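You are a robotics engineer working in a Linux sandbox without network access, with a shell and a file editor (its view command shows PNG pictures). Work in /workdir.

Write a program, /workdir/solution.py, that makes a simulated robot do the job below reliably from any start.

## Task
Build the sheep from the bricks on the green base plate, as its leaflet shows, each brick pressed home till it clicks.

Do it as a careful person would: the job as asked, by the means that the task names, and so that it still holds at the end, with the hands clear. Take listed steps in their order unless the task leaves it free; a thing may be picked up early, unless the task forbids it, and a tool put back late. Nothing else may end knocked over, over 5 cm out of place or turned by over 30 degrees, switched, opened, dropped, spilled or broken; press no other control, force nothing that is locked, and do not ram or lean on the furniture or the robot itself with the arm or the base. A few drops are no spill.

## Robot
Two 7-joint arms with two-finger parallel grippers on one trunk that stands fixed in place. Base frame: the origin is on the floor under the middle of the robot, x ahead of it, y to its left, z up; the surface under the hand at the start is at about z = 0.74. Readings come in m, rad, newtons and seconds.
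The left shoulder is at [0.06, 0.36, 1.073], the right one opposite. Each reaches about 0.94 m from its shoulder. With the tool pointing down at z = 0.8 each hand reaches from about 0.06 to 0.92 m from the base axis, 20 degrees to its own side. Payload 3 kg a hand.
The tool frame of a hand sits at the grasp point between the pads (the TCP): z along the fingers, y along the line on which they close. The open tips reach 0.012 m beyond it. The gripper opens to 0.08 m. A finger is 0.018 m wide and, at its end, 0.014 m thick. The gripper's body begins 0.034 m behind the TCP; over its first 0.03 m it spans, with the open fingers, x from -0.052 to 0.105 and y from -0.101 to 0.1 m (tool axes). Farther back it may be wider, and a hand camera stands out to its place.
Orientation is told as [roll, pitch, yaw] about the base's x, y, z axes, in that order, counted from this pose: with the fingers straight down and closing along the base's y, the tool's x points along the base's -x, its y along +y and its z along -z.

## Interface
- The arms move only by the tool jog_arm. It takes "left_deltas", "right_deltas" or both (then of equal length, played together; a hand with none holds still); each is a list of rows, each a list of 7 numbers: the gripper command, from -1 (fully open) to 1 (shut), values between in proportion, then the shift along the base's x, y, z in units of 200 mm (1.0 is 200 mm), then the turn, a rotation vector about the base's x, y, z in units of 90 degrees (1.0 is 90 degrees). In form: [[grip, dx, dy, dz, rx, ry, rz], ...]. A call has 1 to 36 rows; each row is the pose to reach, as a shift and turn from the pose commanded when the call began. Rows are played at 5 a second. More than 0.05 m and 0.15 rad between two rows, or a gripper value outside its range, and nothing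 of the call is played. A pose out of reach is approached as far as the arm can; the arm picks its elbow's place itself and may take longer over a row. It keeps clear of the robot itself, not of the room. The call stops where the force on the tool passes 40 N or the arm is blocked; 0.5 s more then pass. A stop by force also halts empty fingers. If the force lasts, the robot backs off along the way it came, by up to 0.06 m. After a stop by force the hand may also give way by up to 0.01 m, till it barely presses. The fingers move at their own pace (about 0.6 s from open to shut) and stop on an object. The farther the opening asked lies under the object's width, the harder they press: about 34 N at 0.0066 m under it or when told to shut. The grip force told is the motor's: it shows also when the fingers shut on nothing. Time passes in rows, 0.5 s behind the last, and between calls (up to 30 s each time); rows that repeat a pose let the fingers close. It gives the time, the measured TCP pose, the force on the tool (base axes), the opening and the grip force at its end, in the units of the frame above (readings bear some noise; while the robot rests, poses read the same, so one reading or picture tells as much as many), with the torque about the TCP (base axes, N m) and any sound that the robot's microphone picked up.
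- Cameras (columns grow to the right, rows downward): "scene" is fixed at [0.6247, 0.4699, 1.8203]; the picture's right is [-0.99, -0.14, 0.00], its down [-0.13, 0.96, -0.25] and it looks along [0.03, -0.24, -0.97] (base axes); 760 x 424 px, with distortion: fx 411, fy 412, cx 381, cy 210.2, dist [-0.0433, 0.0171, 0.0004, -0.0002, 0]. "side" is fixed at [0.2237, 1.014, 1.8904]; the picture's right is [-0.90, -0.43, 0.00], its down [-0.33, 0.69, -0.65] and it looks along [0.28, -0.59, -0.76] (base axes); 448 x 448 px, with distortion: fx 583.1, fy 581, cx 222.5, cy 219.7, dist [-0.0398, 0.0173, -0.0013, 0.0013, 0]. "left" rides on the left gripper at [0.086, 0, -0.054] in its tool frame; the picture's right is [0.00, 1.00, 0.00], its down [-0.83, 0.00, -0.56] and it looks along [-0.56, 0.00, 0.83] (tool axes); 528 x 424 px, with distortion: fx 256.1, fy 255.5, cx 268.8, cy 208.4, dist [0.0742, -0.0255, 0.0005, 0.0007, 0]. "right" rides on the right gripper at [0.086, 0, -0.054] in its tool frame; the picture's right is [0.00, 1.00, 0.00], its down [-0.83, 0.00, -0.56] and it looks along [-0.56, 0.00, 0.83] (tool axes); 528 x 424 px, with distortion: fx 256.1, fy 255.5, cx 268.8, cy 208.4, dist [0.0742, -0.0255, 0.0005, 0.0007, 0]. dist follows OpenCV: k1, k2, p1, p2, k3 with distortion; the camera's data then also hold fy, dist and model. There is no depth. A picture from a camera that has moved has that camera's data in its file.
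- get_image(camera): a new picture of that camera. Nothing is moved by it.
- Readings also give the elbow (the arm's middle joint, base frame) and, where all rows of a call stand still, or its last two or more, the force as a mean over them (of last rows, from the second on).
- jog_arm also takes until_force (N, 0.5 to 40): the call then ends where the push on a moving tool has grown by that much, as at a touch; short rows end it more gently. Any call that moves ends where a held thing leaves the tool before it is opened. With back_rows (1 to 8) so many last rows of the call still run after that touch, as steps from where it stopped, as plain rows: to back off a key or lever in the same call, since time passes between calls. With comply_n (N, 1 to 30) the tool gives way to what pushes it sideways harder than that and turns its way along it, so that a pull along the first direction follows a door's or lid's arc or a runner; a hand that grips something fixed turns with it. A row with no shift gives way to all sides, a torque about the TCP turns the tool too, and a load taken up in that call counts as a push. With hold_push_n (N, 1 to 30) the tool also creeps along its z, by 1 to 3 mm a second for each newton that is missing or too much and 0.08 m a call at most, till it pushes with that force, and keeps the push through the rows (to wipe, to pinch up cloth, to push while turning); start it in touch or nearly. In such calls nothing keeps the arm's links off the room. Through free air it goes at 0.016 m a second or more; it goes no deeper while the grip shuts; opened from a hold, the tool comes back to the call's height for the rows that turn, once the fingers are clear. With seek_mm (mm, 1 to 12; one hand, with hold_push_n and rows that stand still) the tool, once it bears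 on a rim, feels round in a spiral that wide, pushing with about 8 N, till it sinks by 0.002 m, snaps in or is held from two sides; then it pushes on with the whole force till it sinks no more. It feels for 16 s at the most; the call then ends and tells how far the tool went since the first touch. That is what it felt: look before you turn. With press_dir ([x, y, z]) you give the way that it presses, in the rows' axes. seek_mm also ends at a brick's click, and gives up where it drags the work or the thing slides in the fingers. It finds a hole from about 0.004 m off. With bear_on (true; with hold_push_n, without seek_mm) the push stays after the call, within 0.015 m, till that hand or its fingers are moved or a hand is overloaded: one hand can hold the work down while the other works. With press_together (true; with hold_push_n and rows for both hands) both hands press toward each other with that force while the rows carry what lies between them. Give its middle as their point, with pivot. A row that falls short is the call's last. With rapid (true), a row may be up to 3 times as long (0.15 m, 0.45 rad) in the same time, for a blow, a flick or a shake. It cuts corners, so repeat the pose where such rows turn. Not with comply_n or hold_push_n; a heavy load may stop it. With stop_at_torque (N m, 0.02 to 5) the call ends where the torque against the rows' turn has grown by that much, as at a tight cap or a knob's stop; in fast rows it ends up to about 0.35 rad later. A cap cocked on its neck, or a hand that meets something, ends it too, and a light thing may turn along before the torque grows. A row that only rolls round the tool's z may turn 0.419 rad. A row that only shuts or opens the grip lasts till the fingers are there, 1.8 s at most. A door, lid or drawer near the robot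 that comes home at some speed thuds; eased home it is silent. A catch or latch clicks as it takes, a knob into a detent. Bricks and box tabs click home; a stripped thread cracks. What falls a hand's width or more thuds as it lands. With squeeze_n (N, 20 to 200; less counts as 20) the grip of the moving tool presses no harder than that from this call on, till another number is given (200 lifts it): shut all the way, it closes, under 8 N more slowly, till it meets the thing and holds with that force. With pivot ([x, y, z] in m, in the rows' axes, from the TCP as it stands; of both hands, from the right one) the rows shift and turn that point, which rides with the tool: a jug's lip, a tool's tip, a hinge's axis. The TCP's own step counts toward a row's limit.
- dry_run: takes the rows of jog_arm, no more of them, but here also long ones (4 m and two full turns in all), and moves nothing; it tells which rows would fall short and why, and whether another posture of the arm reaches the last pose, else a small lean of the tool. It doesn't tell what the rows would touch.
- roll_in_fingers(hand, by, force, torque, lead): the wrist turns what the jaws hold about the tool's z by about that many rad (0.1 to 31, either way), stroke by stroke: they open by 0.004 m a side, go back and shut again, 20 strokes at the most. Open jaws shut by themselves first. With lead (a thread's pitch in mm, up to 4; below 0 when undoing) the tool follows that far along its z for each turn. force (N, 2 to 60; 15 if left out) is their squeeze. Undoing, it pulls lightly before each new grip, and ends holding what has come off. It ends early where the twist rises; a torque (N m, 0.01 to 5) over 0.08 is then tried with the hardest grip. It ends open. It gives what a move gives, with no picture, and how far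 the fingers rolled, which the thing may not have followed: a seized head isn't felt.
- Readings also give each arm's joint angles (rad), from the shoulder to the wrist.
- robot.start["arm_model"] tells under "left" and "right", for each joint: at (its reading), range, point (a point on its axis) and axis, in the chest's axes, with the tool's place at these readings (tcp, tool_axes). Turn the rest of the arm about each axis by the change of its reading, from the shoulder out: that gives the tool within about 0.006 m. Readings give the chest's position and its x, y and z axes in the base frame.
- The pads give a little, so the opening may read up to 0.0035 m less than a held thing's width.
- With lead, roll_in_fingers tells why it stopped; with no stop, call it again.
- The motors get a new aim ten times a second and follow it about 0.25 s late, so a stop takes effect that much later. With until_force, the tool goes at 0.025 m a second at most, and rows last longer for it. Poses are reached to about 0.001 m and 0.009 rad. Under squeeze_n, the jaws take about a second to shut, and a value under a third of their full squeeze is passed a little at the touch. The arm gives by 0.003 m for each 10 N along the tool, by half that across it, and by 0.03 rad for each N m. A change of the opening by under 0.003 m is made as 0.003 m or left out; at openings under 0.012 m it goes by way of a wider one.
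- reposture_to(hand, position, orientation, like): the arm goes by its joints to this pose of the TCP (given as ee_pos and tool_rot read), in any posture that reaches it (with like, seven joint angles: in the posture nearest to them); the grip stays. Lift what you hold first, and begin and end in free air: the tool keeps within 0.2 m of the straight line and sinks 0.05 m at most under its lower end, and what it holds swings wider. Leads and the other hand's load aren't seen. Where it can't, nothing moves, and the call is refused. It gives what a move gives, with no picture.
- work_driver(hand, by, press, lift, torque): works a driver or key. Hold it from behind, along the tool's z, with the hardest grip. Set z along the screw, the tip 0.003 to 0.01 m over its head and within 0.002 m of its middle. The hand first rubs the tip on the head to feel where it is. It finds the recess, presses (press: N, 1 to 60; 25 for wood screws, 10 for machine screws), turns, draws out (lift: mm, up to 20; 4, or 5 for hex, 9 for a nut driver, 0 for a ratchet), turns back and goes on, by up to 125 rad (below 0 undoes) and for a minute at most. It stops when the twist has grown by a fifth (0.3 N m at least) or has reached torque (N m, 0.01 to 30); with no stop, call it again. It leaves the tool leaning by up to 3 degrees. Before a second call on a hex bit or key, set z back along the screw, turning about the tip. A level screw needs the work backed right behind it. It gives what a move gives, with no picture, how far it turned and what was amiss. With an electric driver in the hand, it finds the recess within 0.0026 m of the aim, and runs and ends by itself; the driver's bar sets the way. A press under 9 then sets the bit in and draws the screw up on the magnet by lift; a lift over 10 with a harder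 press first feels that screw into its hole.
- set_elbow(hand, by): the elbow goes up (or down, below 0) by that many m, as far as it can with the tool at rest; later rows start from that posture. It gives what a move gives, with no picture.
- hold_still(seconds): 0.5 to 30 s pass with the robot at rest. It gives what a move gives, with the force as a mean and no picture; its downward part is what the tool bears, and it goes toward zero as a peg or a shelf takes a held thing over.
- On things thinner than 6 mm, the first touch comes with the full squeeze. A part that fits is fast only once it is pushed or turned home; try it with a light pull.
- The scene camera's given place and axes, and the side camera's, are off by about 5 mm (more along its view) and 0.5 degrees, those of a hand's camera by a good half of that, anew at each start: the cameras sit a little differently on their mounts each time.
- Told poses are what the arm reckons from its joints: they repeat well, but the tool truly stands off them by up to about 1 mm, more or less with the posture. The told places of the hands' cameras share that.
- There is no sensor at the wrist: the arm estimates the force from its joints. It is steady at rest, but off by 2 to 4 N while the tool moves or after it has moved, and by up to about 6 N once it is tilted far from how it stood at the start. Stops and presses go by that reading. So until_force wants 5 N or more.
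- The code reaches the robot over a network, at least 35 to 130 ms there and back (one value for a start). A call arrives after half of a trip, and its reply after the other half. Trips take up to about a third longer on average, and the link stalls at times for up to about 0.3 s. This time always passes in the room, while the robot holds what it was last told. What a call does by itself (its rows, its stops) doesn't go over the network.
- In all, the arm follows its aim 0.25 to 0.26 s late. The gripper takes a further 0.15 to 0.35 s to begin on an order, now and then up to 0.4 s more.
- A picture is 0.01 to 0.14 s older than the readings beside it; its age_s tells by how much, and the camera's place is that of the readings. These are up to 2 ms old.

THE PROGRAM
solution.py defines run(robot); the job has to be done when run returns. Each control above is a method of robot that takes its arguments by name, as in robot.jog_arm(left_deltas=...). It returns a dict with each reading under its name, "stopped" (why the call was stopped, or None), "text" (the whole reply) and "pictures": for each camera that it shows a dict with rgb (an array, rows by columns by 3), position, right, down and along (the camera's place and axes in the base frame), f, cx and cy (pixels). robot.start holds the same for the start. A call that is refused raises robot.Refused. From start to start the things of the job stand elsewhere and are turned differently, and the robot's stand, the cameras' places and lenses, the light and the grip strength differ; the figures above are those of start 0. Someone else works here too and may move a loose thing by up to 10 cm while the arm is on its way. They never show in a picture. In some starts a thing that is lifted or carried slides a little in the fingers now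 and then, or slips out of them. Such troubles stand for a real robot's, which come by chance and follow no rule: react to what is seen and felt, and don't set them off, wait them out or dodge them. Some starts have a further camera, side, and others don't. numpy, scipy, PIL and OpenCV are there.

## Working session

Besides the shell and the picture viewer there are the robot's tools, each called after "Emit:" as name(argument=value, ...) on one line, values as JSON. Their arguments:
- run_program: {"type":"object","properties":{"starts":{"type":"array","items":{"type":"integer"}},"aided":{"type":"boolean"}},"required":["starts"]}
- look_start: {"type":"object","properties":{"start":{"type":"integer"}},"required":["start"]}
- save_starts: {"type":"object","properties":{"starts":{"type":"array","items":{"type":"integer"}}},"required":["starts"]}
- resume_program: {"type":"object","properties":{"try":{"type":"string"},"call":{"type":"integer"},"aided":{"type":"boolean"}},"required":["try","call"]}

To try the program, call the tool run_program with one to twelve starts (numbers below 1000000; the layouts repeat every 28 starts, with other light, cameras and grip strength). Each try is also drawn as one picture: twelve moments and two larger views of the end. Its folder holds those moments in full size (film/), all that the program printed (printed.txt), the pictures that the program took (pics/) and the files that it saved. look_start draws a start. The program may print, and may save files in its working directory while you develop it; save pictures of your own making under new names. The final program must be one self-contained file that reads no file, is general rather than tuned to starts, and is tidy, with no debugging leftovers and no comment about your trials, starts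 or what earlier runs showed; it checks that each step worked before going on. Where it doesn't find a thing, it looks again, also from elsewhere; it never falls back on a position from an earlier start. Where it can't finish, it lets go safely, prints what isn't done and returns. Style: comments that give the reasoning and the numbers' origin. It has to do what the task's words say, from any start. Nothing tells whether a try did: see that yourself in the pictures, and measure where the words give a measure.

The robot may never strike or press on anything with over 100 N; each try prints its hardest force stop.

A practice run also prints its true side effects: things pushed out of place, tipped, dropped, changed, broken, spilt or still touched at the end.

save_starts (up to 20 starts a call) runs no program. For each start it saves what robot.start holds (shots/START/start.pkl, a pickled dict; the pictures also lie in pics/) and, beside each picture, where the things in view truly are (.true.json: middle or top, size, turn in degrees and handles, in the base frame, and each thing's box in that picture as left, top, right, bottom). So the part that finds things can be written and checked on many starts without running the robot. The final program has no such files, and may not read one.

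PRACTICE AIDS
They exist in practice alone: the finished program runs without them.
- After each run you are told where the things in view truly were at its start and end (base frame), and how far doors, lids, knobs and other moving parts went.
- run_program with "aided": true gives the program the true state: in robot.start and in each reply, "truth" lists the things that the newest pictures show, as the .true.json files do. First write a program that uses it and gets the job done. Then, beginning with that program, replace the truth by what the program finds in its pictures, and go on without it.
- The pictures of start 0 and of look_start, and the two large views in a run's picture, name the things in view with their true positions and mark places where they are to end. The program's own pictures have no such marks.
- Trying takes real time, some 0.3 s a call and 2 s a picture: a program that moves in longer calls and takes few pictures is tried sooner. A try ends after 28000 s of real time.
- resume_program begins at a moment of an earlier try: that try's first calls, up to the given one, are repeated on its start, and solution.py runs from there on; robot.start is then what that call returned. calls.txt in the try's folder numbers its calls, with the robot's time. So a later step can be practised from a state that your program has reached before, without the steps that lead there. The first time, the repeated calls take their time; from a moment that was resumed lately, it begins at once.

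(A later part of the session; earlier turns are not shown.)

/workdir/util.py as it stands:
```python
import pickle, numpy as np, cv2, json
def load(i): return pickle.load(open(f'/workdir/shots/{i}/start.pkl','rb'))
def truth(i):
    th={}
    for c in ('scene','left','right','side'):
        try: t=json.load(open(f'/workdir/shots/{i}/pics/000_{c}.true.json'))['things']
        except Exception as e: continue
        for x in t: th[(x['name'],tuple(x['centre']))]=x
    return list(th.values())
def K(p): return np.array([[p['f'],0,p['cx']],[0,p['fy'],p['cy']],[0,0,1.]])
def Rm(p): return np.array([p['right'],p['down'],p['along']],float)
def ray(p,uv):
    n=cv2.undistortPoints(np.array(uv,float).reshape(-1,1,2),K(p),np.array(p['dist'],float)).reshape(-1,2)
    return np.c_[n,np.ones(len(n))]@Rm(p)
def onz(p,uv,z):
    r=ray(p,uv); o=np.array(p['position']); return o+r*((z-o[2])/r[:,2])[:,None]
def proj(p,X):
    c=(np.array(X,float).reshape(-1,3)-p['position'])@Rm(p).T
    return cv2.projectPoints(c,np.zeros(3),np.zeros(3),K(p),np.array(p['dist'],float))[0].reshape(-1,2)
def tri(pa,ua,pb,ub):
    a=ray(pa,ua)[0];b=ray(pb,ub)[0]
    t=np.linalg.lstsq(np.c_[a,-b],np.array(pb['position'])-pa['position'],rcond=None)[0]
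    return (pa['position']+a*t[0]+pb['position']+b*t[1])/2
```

```bash
cd /workdir && cat src/g_job.py; cat harness.py build.sh
```

```text
# ----------------------------------------------------------------------------
# The job
# ----------------------------------------------------------------------------

HIGH = TABLE + 0.31  # from here the fingertips pass over the cards, 0.27 m high
TRIES = 8            # for each brick
# Where a brick won't go on, it is tried again this far off, in mm along the tool's
# x and y. Studs catch it within 0.8 mm, and the camera errs mostly along x.
SEARCH = [(0, 0), (1, 0), (-1, 0), (0, 1), (0, -1), (2, 0), (-2, 0), (1, 1), (-1, -1), (1, -1), (-1, 1)]


def fit_held(view, hand):
    """The held brick's pose in the tool's frame as a picture shows it, or None."""
    shape = hand.load.shape
    # Counted about the grasp point, in the tool's axes.
    model = shape.model.moved(hand.held)
    spread = [0.0015, 0.0004, 0.0006, 0.004, 0.012, 0.06 if shape.form == "round" else 0.004]
    pose, quality = fit_in_space(view, model, view.tool, spread)
    # It may have slid or swivelled between the pads.
    slides = [view.tool @ frame((x, 0, z), (0, pitch, 0)) for x, z, pitch in itertools.product(
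        steps_within(0.008, 0.0007), steps_within(0.008, 0.0007), steps_within(0.3, 0.03))]
    other, other_quality = fit_in_space(
        view, model, best_pose(view, view.edges_of(model, view.tool), np.array(slides)), np.multiply(spread, 2))
    trace('held', round(quality, 2), six(inverse(view.tool) @ pose), 'wide', round(other_quality, 2), six(inverse(view.tool) @ other))  #DEV
    if other_quality > quality + 0.05:
        pose, quality = other, other_quality
    return inverse(view.tool) @ pose @ hand.held if quality > 0.35 else None


class Job:
    def __init__(self, robot):
        # The hand that does the building comes first.
        self.hands = [Hand(robot, "left"), Hand(robot, "right")]
        self.active, self.table = self.hands[0], Table()

    @property
    def builder(self):
        return self.hands[0]

    # -- Getting about -------------------------------------------------------

    def go(self, hand, goal):
        """Rise, cross over everything, and come down to a pose."""
        way = route(hand, self.table, goal)
        if way[0, 2] > hand.aim[2] + 0.001:
            hand.move(way[0], 0.02)
        hand.sweep(way[1:])
        if way[-1, 2] > goal[2] + 0.0001:
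            hand.move(goal, 0.02)

    def rest(self, hand):
        """Put a hand high up at its own side, out of the other's way."""
        pose = hand.from_polar([0.42, 0.55 * np.sign(hand.shoulder[1]), HIGH, 0, 0])
        if np.linalg.norm(pose[:3] - hand.pose[:3]) > 0.01:
            self.go(hand, pose)

    def travel(self, hand, goal):
        self.rest(self.hands[1 - self.hands.index(hand)])
        self.active = hand
        self.go(hand, goal)
        if hand.load:
            hand.check_grip()

    # -- Looking round -------------------------------------------------------

    def look_from(self, hand, pose):
        self.travel(hand, pose)
        view = hand.look()
        self.table.absorb(view)
        trace_table(self.table)  #DEV
        return view

    def look_at(self, spot, distance):
        within_sight = np.linalg.norm((spot - self.active.shoulder)[:2]) < 0.95
        hand = self.active if within_sight or self.active.load else min(
            self.hands, key=lambda hand: np.linalg.norm(spot - hand.shoulder))
        return self.look_from(hand, vantage(hand, self.table, np.array([*spot[:2], TABLE]), distance))

    def survey(self, nearer=0.0):
        """Views of the whole table, by turns straight down and a little ahead."""
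        for row, y in enumerate((-0.27, 0.66, 0.36, 0.06)):
            hand = min(self.hands, key=lambda hand: abs(y - hand.shoulder[1]))
            if hand is self.active or not self.active.load:
                for x, tilt in ((0.58, 0.6), (0.68, 0.26))[::1 if row % 2 else -1]:
                    yield self.look_from(hand, np.array([x - nearer, y * (1 - nearer), HIGH, 0, tilt]))

    def inspect(self, distance):
        """Look closer at each brick that was seen from farther off than this allows."""
        visited = []
        while far := [brick for brick in self.table.bricks if brick.distance > 1.35 * distance
                      and all(np.linalg.norm(brick.place - place) > 0.02 for place in visited)]:
            brick = max(far, key=lambda brick: brick.place[1])
            visited.append(brick.place)
            group = [other.place for other in far if np.linalg.norm(other.place - brick.place) < 0.7 * distance]
            self.look_at(np.mean(group, axis=0), distance)
            brick.doubtful = True

    def locate_plate(self):
        table = self.table
        if table.plate is not None:
            for distance in (0.3, 0.4):
                if table.seek_plate(self.look_at(table.plate[:3, 3], distance)):
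                    return
        if not any(table.seek_plate(view) for nearer in (0, 0.1) for view in self.survey(nearer)):
            raise Snag("the base plate can't be found")

    def loose(self, step):
        """The loose bricks of a step's kind; if none is known, it is looked for."""
        def known():
            return [brick for brick in self.table.bricks if brick.kind == step.kind and not brick.doubtful]

        if not known():
            self.inspect(0.22)
        if not known():
            any(known() for nearer in (0.1, 0) for _ in self.survey(nearer))
        if not known():
            # It may have been taken for another.
            self.inspect(0.15)
        if not known():
            raise Snag(f"no {step.name} can be found")
        return sorted(known(), key=lambda brick: np.linalg.norm(brick.place - self.table.plate[:3, 3]))

    def prepare(self):
        """Find everything, and choose and calibrate the hand that builds."""
        table = self.table
        list(self.survey())
        self.locate_plate()
        self.hands.sort(key=lambda hand: np.linalg.norm(table.plate[:3, 3] - hand.shoulder))
        self.inspect(0.22)
        hand = self.builder
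        poses = [pose_of(table.plate @ tool_frame([0, 0, 0.075, yaw, 0])) for yaw in (0, np.pi)]
        self.travel(hand, min(poses, key=lambda pose: abs(hand.polar(pose)[3])))
        view = hand.look()
        plate, quality = fit_on_table(view, BASE.model, table.plate)
        if quality < GOOD_FIT:
            raise Snag("the base plate isn't where it was")
        before = hand.mount  #DEV
        hand.mount, table.plate = level_mount(view, hand.opening, plate), plate
        trace('levelled', round(quality, 2), six(hand.mount @ inverse(before)))  #DEV

    # -- Picking up and laying down ------------------------------------------

    def among_others(self, brick):
        return self.table.obstacles(bricks=[other for other in self.table.bricks if other is not brick])

    def direct_grasp(self, brick, step):
        return first_possible(direct_grasps(self.builder, self.table, brick, step), self.among_others(brick))

    def fetching_grasp(self, brick, _step):
        return first_possible(fetching_grasps(self.hands, brick), self.among_others(brick))

    def pick(self, brick, step, choose):
        """Pick a brick up by the grasp that choose gives for it."""
        table, grasp = self.table, choose(brick, step)
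        for _ in range(3):
            hand = grasp.hand
            trace('pick', step.name, hand.side, grasp.pose.round(3), 'opening', grasp.opening)  #DEV
            hand.asked_opening = FULL_OPENING
            view = self.look_from(hand, grasp.pose + HOVER * UP)
            brick = next((new for new in table.bricks if new.kind == brick.kind and new.overlaps(brick)), brick)
            pose, quality = fit_on_table(view, brick.shape.model, brick.pose)
            trace('hover', round(quality, 2), brick in table.bricks)  #DEV
            if brick not in table.bricks or quality < GOOD_FIT:
                brick.doubtful = True
                raise Snag(f"the {step.name} isn't where it was")
            table.bricks.remove(brick)
            brick = Brick(brick.kind, pose, np.linalg.norm(brick.place - view.eye))
            table.bricks.append(brick)
            grasp = choose(brick, step)
            if not grasp:
                raise Snag(f"there is no room to grasp the {step.name}")
            if grasp.hand is hand and (np.abs(grasp.pose + HOVER * UP - hand.pose) < [0.012] * 3 + [0.2] * 2).all():
                break
        else:
            raise Snag(f"no grasp will do for the {step.name}")
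        hand.move(grasp.pose + 0.035 * UP)
        hand.set_opening(grasp.opening)
        hand.move(grasp.pose + 0.008 * UP, 0.005, until_force=12)
        hand.creep(grasp.pose, until_force=12)
        table.bricks.remove(brick)
        hand.set_opening(0)
        trace_hand(hand, 'shut')  #DEV
        # It still lies flat on the table, which makes this the surest sight of it.
        squared = hand.tool @ grasp.held
        swing = wrap(yaw_of(squared) - yaw_of(brick.pose), brick.shape.period)
        pose, quality = fit_on_table(hand.look(), brick.shape.model,
                                     flat(*squared[:2, 3], TABLE, yaw_of(squared) - swing / 2),
                                     0.005, 0.05 + abs(swing) / 2)
        trace('gripped', round(quality, 2), six(inverse(hand.tool) @ pose @ inverse(grasp.held)))  #DEV
        if quality < 0.35 or not grasp.width - 0.004 < hand.opening < grasp.opening - 0.005:
            hand.set_opening(grasp.opening)
            raise Snag(f"the jaws missed the {step.name}")
        hand.load, hand.held = step, inverse(hand.tool) @ pose
        return hand

    def lay_down(self, hand):
        """Lay the held brick on a free spot, from where it can go onto its seat."""
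        step, place = hand.load, resting_place(hand, self.builder, self.table)
        if place is None:
            raise Snag(f"there is no room to lay the {step.name} down")
        trace('lay down', place[:2, 3].round(3))  #DEV
        self.travel(hand, pose_bringing(hand.held, place) + HOVER * UP)
        held = fit_held(hand.look(), hand)
        hand.held = hand.held if held is None else held
        pose = pose_bringing(hand.held, place)
        hand.move(pose + 0.01 * UP, 0.01)
        hand.lower(pose)
        trace_hand(hand, 'laid')  #DEV
        hand.release()
        self.table.bricks.append(Brick(step.kind, place, 0.25))

    def make_room(self, step):
        """Move the bricks that the growing sheep would shut in, while they can be got at."""
        table = self.table
        for brick in list(table.bricks):
            last = next((later for later in SHEEP[:table.built:-1] if later.kind == brick.kind), None)
            if last and not brick.doubtful and np.linalg.norm(brick.place - table.plate[:3, 3]) < 0.25:
                grasps = direct_grasps(self.builder, table, brick, last)
                if not first_possible(grasps, table.obstacles(SHEEP.index(last), [])):
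                    if brick in table.bricks and self.fetching_grasp(brick, last):
                        self.lay_down(self.pick(brick, last, self.fetching_grasp))

    def take(self, step):
        """Get a brick for this step into the builder's hand. One that lies out of reach or
        hemmed in is first moved, or else its nearest neighbour is."""
        for _ in range(4):
            bricks = self.loose(step)
            for brick in bricks:
                if self.direct_grasp(brick, step):
                    return self.pick(brick, step, self.direct_grasp)
            near = [other for other in self.table.bricks if np.linalg.norm(other.place - bricks[0].place) < 0.12]
            for brick in bricks + sorted(near, key=lambda other: np.linalg.norm(other.place - bricks[0].place)):
                use = next((later for later in SHEEP[self.table.built:] if later.kind == brick.kind), None)
                if use and self.fetching_grasp(brick, use):
                    self.lay_down(self.pick(brick, use, self.fetching_grasp))
                    break
            else:
                break
        raise Snag(f"the {step.name} can't be got at")

    # -- Building ------------------------------------------------------------

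    def sight_seat(self, step):
        """From one picture, the builder's pose that would have its brick home."""
        hand, table = self.builder, self.table
        hand.check_grip()
        view = hand.look()
        held = fit_held(view, hand)
        if held is None:
            raise Snag(f"the {step.name} doesn't sit right in the fingers")
        blockers, model = [step.shape.hull.moved(view.tool @ held)], BUILT[table.built]
        plate, quality = fit_on_table(view, model, table.plate, 0.006, 0.05, blockers)
        if quality < GOOD_FIT:
            raise Snag("the base plate isn't where it was")
        table.plate, table.heading = plate, yaw_of(plate)
        plate, q6 = fit_in_space(view, model, plate, [0.002, 0.002, 0.0005, 0.003, 0.003, 0.02], blockers)
        trace('sight', round(quality, 2), round(q6, 2), 'z', round(1000 * (plate[2, 3] - TABLE), 2), 'rel', six(inverse(plate @ step.seat) @ view.tool @ held), truth_rel(step))  #DEV
        seat = plate @ step.seat
        # A swivel of under 0.025 rad can't be told from noise, and the studs even it out.
        if np.linalg.norm(rotvec(held @ inverse(hand.held))) > 0.025:
            hand.held = held
        held[:3, :3] = hand.held[:3, :3]
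        return pose_bringing(held, flat(*seat[:3, 3], yaw_of(seat)))

    def press(self, step, home):
        """Press down from just over the studs; tells whether the brick clicked home."""
        hand = self.builder
        # Each stud takes about 2.8 N, and the arm stops by itself at 40 N.
        limit = min(12 + 3 * len(step.studs_under(BUILT[SHEEP.index(step)].studs)), 32)
        hand.sounds, unloaded = [], hand.force
        outward = np.array([*(home[:2] - hand.shoulder[:2]) / hand.polar(home)[0], 0, 0, 0])
        with contextlib.suppress(Snag):
            hand.creep(home + 0.002 * UP)
            trace_hand(hand, 'touch', home)  #DEV
            for _ in range(10):
                force, height = hand.force - unloaded, hand.pose[2] - home[2]
                if force[2] > limit or (hand.sounds and height < 0.001) or height < -0.003:
                    break
                # The arm gives 0.4 mm a newton, and bulges outward as it does; so it is
                # drawn in by as much, and yields to what still pushes it sideways.
                depth = np.clip(0.0004 * (limit + 1 - force[2]), 0.001, 0.003)
                hand.move(hand.aim - depth * (UP + 0.3 * outward) + 0.0002 * np.array([*force[:2], 0, 0, 0]))
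                trace_hand(hand, 'press', home)  #DEV
        hand.move(hand.pose + 0.0003 * UP)
        trace_hand(hand, 'eased', home)  #DEV
        return "click" in hand.sounds

    def caught(self):
        """Whether the studs hold the brick though it hasn't clicked: then the light
        base plate rises with it. The brick is set down again after the test."""
        hand, table = self.builder, self.table
        start, model = hand.pose, BUILT[table.built]
        hand.move(start + 0.005 * UP)
        view = hand.look()
        down, up = (fit_on_table(view, model, raised(table.plate, height), blockers=view.carried)[1]
                    for height in (0, hand.pose[2] - start[2]))
        trace('caught', round(down, 2), round(up, 2))  #DEV
        if up > down:
            hand.move(start, 0.002)
        return up > down

    def seat(self, step):
        hand, table = self.builder, self.table
        top = BUILT[table.built].studs[:, 2].max() + STUD_HEIGHT
        above = (max(top - step.seat[2, 3], STUD_HEIGHT) + 0.014) * UP
        self.travel(hand, pose_bringing(hand.held, table.plate @ step.seat) + above)
        home = self.sight_seat(step)
        # It passes its neighbour 2 mm off, and closes up only just over the studs.
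        aside = np.array([*(0.002 * table.plate[:3, :3] @ step.aside), 0, 0])
        hand.move(home + aside + above - 0.004 * UP)
        for x, y in SEARCH:
            hand.move(home + aside + 0.012 * UP, 0.005, until_force=12)
            hand.creep(home + aside + 0.009 * UP)
            home = self.sight_seat(step)
            offset = np.array([*(flat(0, 0, 0, home[3])[:3, :3] @ (0.001 * x, 0.001 * y, 0)), 0, 0])
            hand.creep(home + offset + 0.0068 * UP)
            hand.creep(home + offset + 0.0052 * UP)
            trace_hand(hand, f'over {x},{y}', home)  #DEV
            if self.press(step, home + offset) or self.caught():
                break
        else:
            raise Snag(f"the {step.name} won't go onto its studs")
        hand.release()
        table.built += 1
        hand.move(hand.aim + 0.04 * UP, 0.01)
        self.confirm(step)

    def confirm(self, step):
        """See that the brick has stayed on its seat."""
        table, view = self.table, self.builder.look()
        plate, quality = fit_on_table(view, BUILT[table.built], table.plate, 0.006, 0.05)
        if quality > GOOD_FIT:
            table.plate = plate
        plate, _ = fit_in_space(view, BUILT[table.built - 1], plate, [0.002, 0.002, 0.0005, 0.003, 0.003, 0.02], table.sheep(table.built)[-1:])
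        down, up = (fit_in_space(view, step.shape.model, raised(plate @ step.seat, height), [0.0003] * 3 + [0.003] * 3,
                                 table.sheep(table.built - 1)[1:])[1] for height in (0, 0.0032))
        trace('confirm', round(quality, 2), 'down', round(down, 2), 'up', round(up, 2), truth_rel(step))  #DEV

    def recover(self):
        """After a snag: free the hand, see what has changed, and lay down what it holds."""
        hand = self.active
        spot = hand.pose[:3]
        if hand.load and hand.opening < 0.005:
            hand.load = None
        if not hand.load:
            hand.set_opening(FULL_OPENING if hand.opening < 0.005 else hand.asked_opening)
        self.look_at(spot, 0.3)
        self.locate_plate()
        if hand.load:
            self.lay_down(hand)

    def persist(self, action, *arguments):
        """Do something, starting afresh after each snag."""
        for attempt in range(TRIES):
            try:
                if attempt:
                    self.recover()
                return action(*arguments)
            except Snag as snag:
                print(f"Snag: {snag}"[:70])  #DEV
                trace('SNAG', snag)  #DEV
        raise Snag("too many snags in a row")

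    def add(self, step):
        if self.table.built == SHEEP.index(step):
            trace('=====', self.table.built, step.name)  #DEV
            self.make_room(step)
            self.take(step)
            self.seat(step)

    def leave(self):
        """Let go of anything held, and take both hands away."""
        for hand in (self.active, *self.hands):
            if hand.load:
                self.lay_down(hand)
            self.rest(hand)


def run(robot):
    job = Job(robot)
    try:
        job.persist(job.prepare)
        for step in SHEEP:
            job.persist(job.add, step)
        print("The sheep is built.")
    except Snag as snag:
        print(f"Giving up ({snag}). Not built in:", ", ".join(step.name for step in SHEEP[job.table.built:]))
    job.leave()


# ======== dev harness (never in the final file) ========
import pickle, time, traceback
np.set_printoptions(suppress=True, linewidth=250, precision=4)
LOG = None; SPY = None; JOB = None
def trace(*a):
    if LOG: print(f'[{SPY.ncall} v{SPY.npic}]', *a, file=LOG, flush=True)
def six(t): return ' '.join(f'{v*1000:.2f}' for v in t[:3,3])+' | '+' '.join(f'{v*1000:.0f}' for v in rotvec(t))
def trace_hand(h, tag, home=None):
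    trace(tag, 'off', ((h.pose-h.aim)*1000).round(1), 'to home', None if home is None else ((h.pose-h.unwound(home))*1000).round(2), 'F', h.force, 'o', h.opening, h.sounds)
def trace_table(t):
    bad=[]
    if SPY and SPY.truth:
        for b in t.bricks:
            x=min(SPY.truth,key=lambda x:np.linalg.norm(x['centre'][:2]-b.place[:2]))
            d=np.linalg.norm(x['centre'][:2]-b.place[:2])
            if d<0.03 and (kind_of(x['name'])!=b.kind or d>0.004): bad.append((b.kind,kind_of(x['name']),float(round(d,3)),float(round(b.distance,2))))
    trace('table', len(t.bricks), 'far', sum(b.distance>0.3 for b in t.bricks), 'doubt', sum(b.doubtful for b in t.bricks), 'plate', None if t.plate is None else t.plate[:2,3].round(3), bad or '')
def truth_rel(step):
    if not SPY.truth: return ''
    p=[x for x in SPY.truth if 'base plate' in x['name']]; b=[x for x in SPY.truth if kind_of(x['name'])==step.kind]
    if not p or not b: return ''
    P=flat(*p[0]['centre'][:2],TABLE,JOB.table.heading+wrap(np.radians(p[0]['yaw'])-JOB.table.heading,np.pi)); s=(P@step.seat)
    x=min(b,key=lambda x:np.linalg.norm(x['centre']-s[:3,3])); r=apply(inverse(s),x['centre'])-(0,0,(step.shape.height+0.004)/2)
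    return f"TRUE {(r*1000).round(0)} tilt {x['tilt']}"
class Spy:
    def __init__(s, robot):
        s.robot, s.start, s.Refused = robot, robot.start, robot.Refused
        s.truth = robot.start.get('truth'); s.npic = 0; s.ncall = 0
    def __getattr__(s, name):
        def call(**kw):
            r = getattr(s.robot, name)(**kw); s.ncall += 1
            if name == 'get_image':
                s.npic += 1; s.truth = r.get('truth')
                pickle.dump(dict(pic=r['pictures'][kw['camera']], truth=r.get('truth'), **getattr(s, 'meta', {})), open(f'v{s.npic:03d}.pkl', 'wb'))
            if name != 'get_image':
                for h in ('left','right'):
                    if h+'_deltas' in kw or kw.get('hand')==h: print(s.ncall,name[:3],h[0],r[h+'_ee_pos'],r[h+'_tool_rot'],r[h+'_joint angles'],r[h+'_elbow'],file=JLOG,flush=True)
            if r.get('stopped') or r.get('heard'): trace('reply', r.get('stopped'), r.get('heard'))
            return r
        return call
_look = Hand.look
def look(s):
    s.robot.meta = dict(tool=s.tool, mount=s.mount, opening=s.opening, side=s.side, held=s.held, load=SHEEP.index(s.load) if s.load else None, plate=JOB.table.plate, built=JOB.table.built)
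    return _look(s)
Hand.look = look
_init = Job.__init__
def init(s, robot):
    global JOB; JOB = s; _init(s, robot)
Job.__init__ = init
_prepare = Job.prepare
def prepare(s):
    _prepare(s); t=s.table
    pickle.dump(dict(clear=t.clear,heights=t.heights,plate=t.plate,bricks=[(b.kind,b.pose,b.distance,b.doubtful) for b in t.bricks]),open('table.pkl','wb'))
    if ONLY_PREPARE: raise KeyboardInterrupt
Job.prepare = prepare
NAMES={'two-by-two brick':'2x2 brick','two-by-three brick':'2x3 brick','two-by-four brick':'2x4 brick','one-by-two brick':'1x2 brick','two-by-two sloped brick':'slope','round brick':'round brick','two-by-two building plate':'2x2 plate','two-by-four building plate':'2x4 plate','two-by-six building plate':'2x6 plate','one-by-four building plate':'1x4 plate','base plate':'10x6 base plate'}
def kind_of(n):
    c,r=n.split(' ',1); return (c,NAMES.get(r))
_recover = Job.recover
def recover(s):
    h=s.active
    if STOP_AT_SLIP and h.load and h.opening < jaw_width(h.load.shape,h.held)-0.004:
        k=h.load.kind; spot=h.pose[:3].copy(); h.load=None; h.set_opening(0.08); s.look_at(spot,0.25)
        x=min([x for x in SPY.truth if kind_of(x['name'])==k],key=lambda x:np.linalg.norm(x['centre'][:2]-spot[:2]))
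        trace('SLIP',k,spot,x['centre'],'tilt',x['tilt'],'in plate frame',apply(inverse(s.table.plate),x['centre']))
        if abs(x['centre'][2]-TABLE-SHAPES[k[1]].height/2-0.002)>0.0012 or x['tilt']>3: trace('STRAY'); raise KeyboardInterrupt
    _recover(s)
Job.recover = recover
STOP_AT_SLIP = True
ONLY_PREPARE = False
TRIES = 4
_run = run
def run(robot):
    global LOG, SPY, JLOG; JLOG=open('joints.txt','w'); LOG = open('log.txt','w'); SPY = Spy(robot); t0=time.time()
    try: _run(SPY)
    except KeyboardInterrupt: pass
    except Exception: trace(traceback.format_exc()); print(traceback.format_exc()[-300:])
    trace('END', JOB.table.built, 'real', round(time.time()-t0), 'cpu', round(time.process_time()))
#!/bin/bash
cd /workdir; cat src/*.py harness.py > main.py
if [ "$1" = final ]; then cat src/*.py | grep -v '#DEV$' > solution.py; else cp main.py solution.py; fi
if [ "$1" = prep ]; then echo "ONLY_PREPARE = True" >> solution.py; fi
```

```bash
cd /workdir && grep -h "reply" runs/01[3-9]*/log.txt | sed 's/^\[[^]]*\] //' | sed 's/[0-9.]\+/N/g' | sort | uniq -c | sort -rn | head -20; grep -h -A3 SLIP runs/01[3-9]*/log.txt | head -30; cat t_plan.py t_replay.py viz.py
```

```text
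    123 reply None click
      2 reply stopped in row N (left hand): the held thing left the tool; the commanded pose is now the measured one None
      2 reply stopped in row N (left hand): the force on the tool changed by as much as was asked; the commanded pose now lies on the row's line, as far along as the tool got None
      1 reply stopped in row N (right hand): the force on the tool passed its limit at N N (the readings are from after the stop); the commanded pose is now the measured one None
      1 reply stopped in row N (left hand): the held thing left the tool; the commanded pose is now the measured one thud
      1 reply stopped in row N (left hand): the force on the tool passed its limit at N N (the readings are from after the stop); the commanded pose is now the measured one click
      1 reply stopped in row N (left hand): the force on the tool passed its limit at N N (the readings are from after the stop); the commanded pose is now the measured one None
[269 v58] SLIP ('white', '2x2 brick') [0.7048 0.2142 0.7932] [0.705, 0.214, 0.752] tilt 0 in plate frame [-0.2589  0.1113  0.012 ]
[273 v59] table 8 far 1 doubt 0 plate [0.487 0.035] [(('white', 'slope'), ('white', '2x2 brick'), 0.001, 0.3)]
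[276 v60] table 8 far 1 doubt 0 plate [0.487 0.035] [(('white', 'slope'), ('white', '2x2 brick'), 0.001, 0.3)]
[276 v60] ===== 7 white 2x2 brick
--
[439 v90] SLIP ('black', '1x4 plate') [0.5783 0.2029 0.8671] [0.594, 0.261, 0.745] tilt 0 in plate frame [-0.2509 -0.0065  0.005 ]
[442 v91] table 4 far 1 doubt 0 plate [0.484 0.036] 
[444 v92] table 4 far 1 doubt 0 plate [0.484 0.036] 
[444 v92] ===== 11 black 1x4 plate
# offline test of the planner with true layouts
from main import *
import util,sys,time
class R: pass
def setup(i):
    r=R(); r.start=util.load(i); job=Job(r); t=job.table
    for x in util.truth(i):
        k=kind_of(x['name']); p=flat(*x['centre'][:2],TABLE,np.radians(x['yaw']))
        if k[0]=='green': t.plate=slid(p,0,0,t.heading+wrap(yaw_of(p)-t.heading,np.pi)-yaw_of(p))
        else: t.bricks.append(Brick(k,p,0.2))
    t.heights[MAP_SPOTS[...,0]<0.27]+=0.04
    return job
if __name__=='__main__':
  for i in range(28):
    job=setup(i); t=job.table; out=[]; t0=time.time()
    def move(b,step,why):
        g=job.fetching_grasp(b,step)
        if not g: out.append(f'NOFETCH {step.name} {b.place[:2]}'); return False
        h=g.hand; t.bricks.remove(b); h.load,h.held=step,g.held; h.pose=h.aim=g.pose; h.tool=tool_frame(g.pose); h.opening=h.asked_opening=g.width
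        p=resting_place(h,job.builder,t)
        if p is None: out.append('NOPLACE'); h.load=None; return False
        route(h,t,pose_bringing(h.held,p)); h.load=None
        t.bricks.append(Brick(step.kind,p)); out.append(f'{why}{h.side[0]}{np.degrees(g.pose[4]):.0f}/{np.degrees(wrap(yaw_of(tool_frame(g.pose)@g.held)-yaw_of(b.pose))):.0f}({step.name[-9:]}{"X" if abs(g.held[1,0])>0.9 else ""})'); return True
    for b in list(t.bricks):
        last=next((l for l in SHEEP[:0:-1] if l.kind==b.kind),None)
        if np.linalg.norm(b.place-t.plate[:3,3])<0.25 and not first_possible(direct_grasps(job.builder,t,b,last),t.obstacles(SHEEP.index(last),[])): move(b,last,'room:')
    for n,step in enumerate(SHEEP):
        t.built=n; bs=[b for b in t.bricks if b.kind==step.kind]
        if not bs: continue
        g=next((g for b in bs if (g:=job.direct_grasp(b,step))),None)
        if not g:
            if not any(move(b,step,'') for b in bs): t.bricks.remove(bs[0]); continue
            g=job.direct_grasp(t.bricks[-1],step)
        if not g: out.append(f'NODIRECT {n}'); continue
        t.bricks.remove(g.brick)
        if n==14: out.append(f'Y{np.degrees(g.pose[4]):.0f}')
    print(i,*out,f'{time.time()-t0:.1f}s')
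from main import *
import util,sys,glob,main
from viz import sheet
def view_of(f):
    d=pickle.load(open(f,'rb')); v=View(d['pic'],d['tool'],d['mount'],d['opening'])
    return v,d
def first_view(f):
    v,d=view_of(f); return View(d['pic'],d['tool'],fit_mount(v,d['opening'])[0],d['opening'])
def draw(t):
    h=(t.heights-TABLE); im=np.dstack([np.clip(h/0.3*255,0,255),(h>0)*90,t.clear*90]).astype(np.uint8); im=cv2.resize(im,None,fx=2,fy=2,interpolation=cv2.INTER_NEAREST)
    for s in t.obstacles().solids: cv2.polylines(im,[cv2.convexHull(np.int32((s.corners[:,:2]-MAP_CORNER)/CELL*2)[:,::-1].copy())],True,(255,255,255))
    return im[::-1,::-1][:,:700]
if __name__=='__main__':
  ims=[]
  for run in sys.argv[1:]:
    t=Table(); fs=sorted(glob.glob(f'runs/{run}/v*.pkl'))[:8]; T=util.truth(int(run.split('start')[1])%28)
    for k,f in enumerate(fs): t.absorb(first_view(f) if k==0 else view_of(f)[0])
    for b in t.bricks:
        x=min(T,key=lambda x:np.linalg.norm(x['centre'][:2]-b.place[:2])); d=np.linalg.norm(x['centre'][:2]-b.place[:2])
        if d>0.004 or kind_of(x["name"])!=b.kind or b.ring<0.8: print(run,b.kind,b.place[:2].round(2),'q %.2f s %.2f'%(b.quality,b.score),round(b.distance,2),round(d,3),getattr(b,'ring',''))
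    print(run,len(t.bricks)); ims.append(draw(t))
  sheet(ims,2)
import numpy as np, cv2
import main as M
def overlay(view,items,pad=14,sc=4,size=None):
    P=[view.project(M.apply(p,view.edges_of(m,p)[:,:3])) for m,p in items]
    a=np.vstack(P); lo=np.maximum(a.min(0).astype(int)-pad,0); hi=np.minimum(a.max(0).astype(int)+pad,view.size)
    im=view.image[lo[1]:hi[1],lo[0]:hi[0]]
    if size: sc=size/max(im.shape[:2])
    im=cv2.resize((255*np.clip(im/255,0,1)**0.65).astype(np.uint8),None,fx=sc,fy=sc,interpolation=cv2.INTER_CUBIC)
    for k,p in enumerate(P):
        for u,v in ((p-lo+0.5)*sc-0.5): cv2.circle(im,(int(u*16),int(v*16)),12,[(255,0,0),(255,255,0),(0,255,255)][k%3],-1,cv2.LINE_AA,4)
    im=im[::-1,::-1]
    if size: o=np.zeros((size+2,size+2,3),np.uint8); o[:im.shape[0],:im.shape[1]]=im; im=o
    return np.ascontiguousarray(im)
def sheet(ims,cols,name='pics/a.png'):
    ims=list(ims)
    while len(ims)%cols: ims.append(np.zeros_like(ims[0]))
    cv2.imwrite(name,np.vstack([np.hstack(ims[r:r+cols]) for r in range(0,len(ims),cols)])[:,:,::-1])
NAMES={'two-by-two brick':'2x2 brick','two-by-three brick':'2x3 brick','two-by-four brick':'2x4 brick','one-by-two brick':'1x2 brick','two-by-two sloped brick':'slope','round brick':'round brick','two-by-two building plate':'2x2 plate','two-by-four building plate':'2x4 plate','two-by-six building plate':'2x6 plate','one-by-four building plate':'1x4 plate','base plate':'10x6 base plate'}
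def kind(n):
    c,r=n.split(' ',1); return (c,NAMES.get(r))
def tool_of(r,h):
    from scipy.spatial.transform import Rotation as Rot
    t=np.eye(4); t[:3,:3]=Rot.from_euler('xyz',r[h+'_tool_rot']).as_matrix()@np.diag([-1.,1,-1]); t[:3,3]=r[h+'_ee_pos']; return t
```

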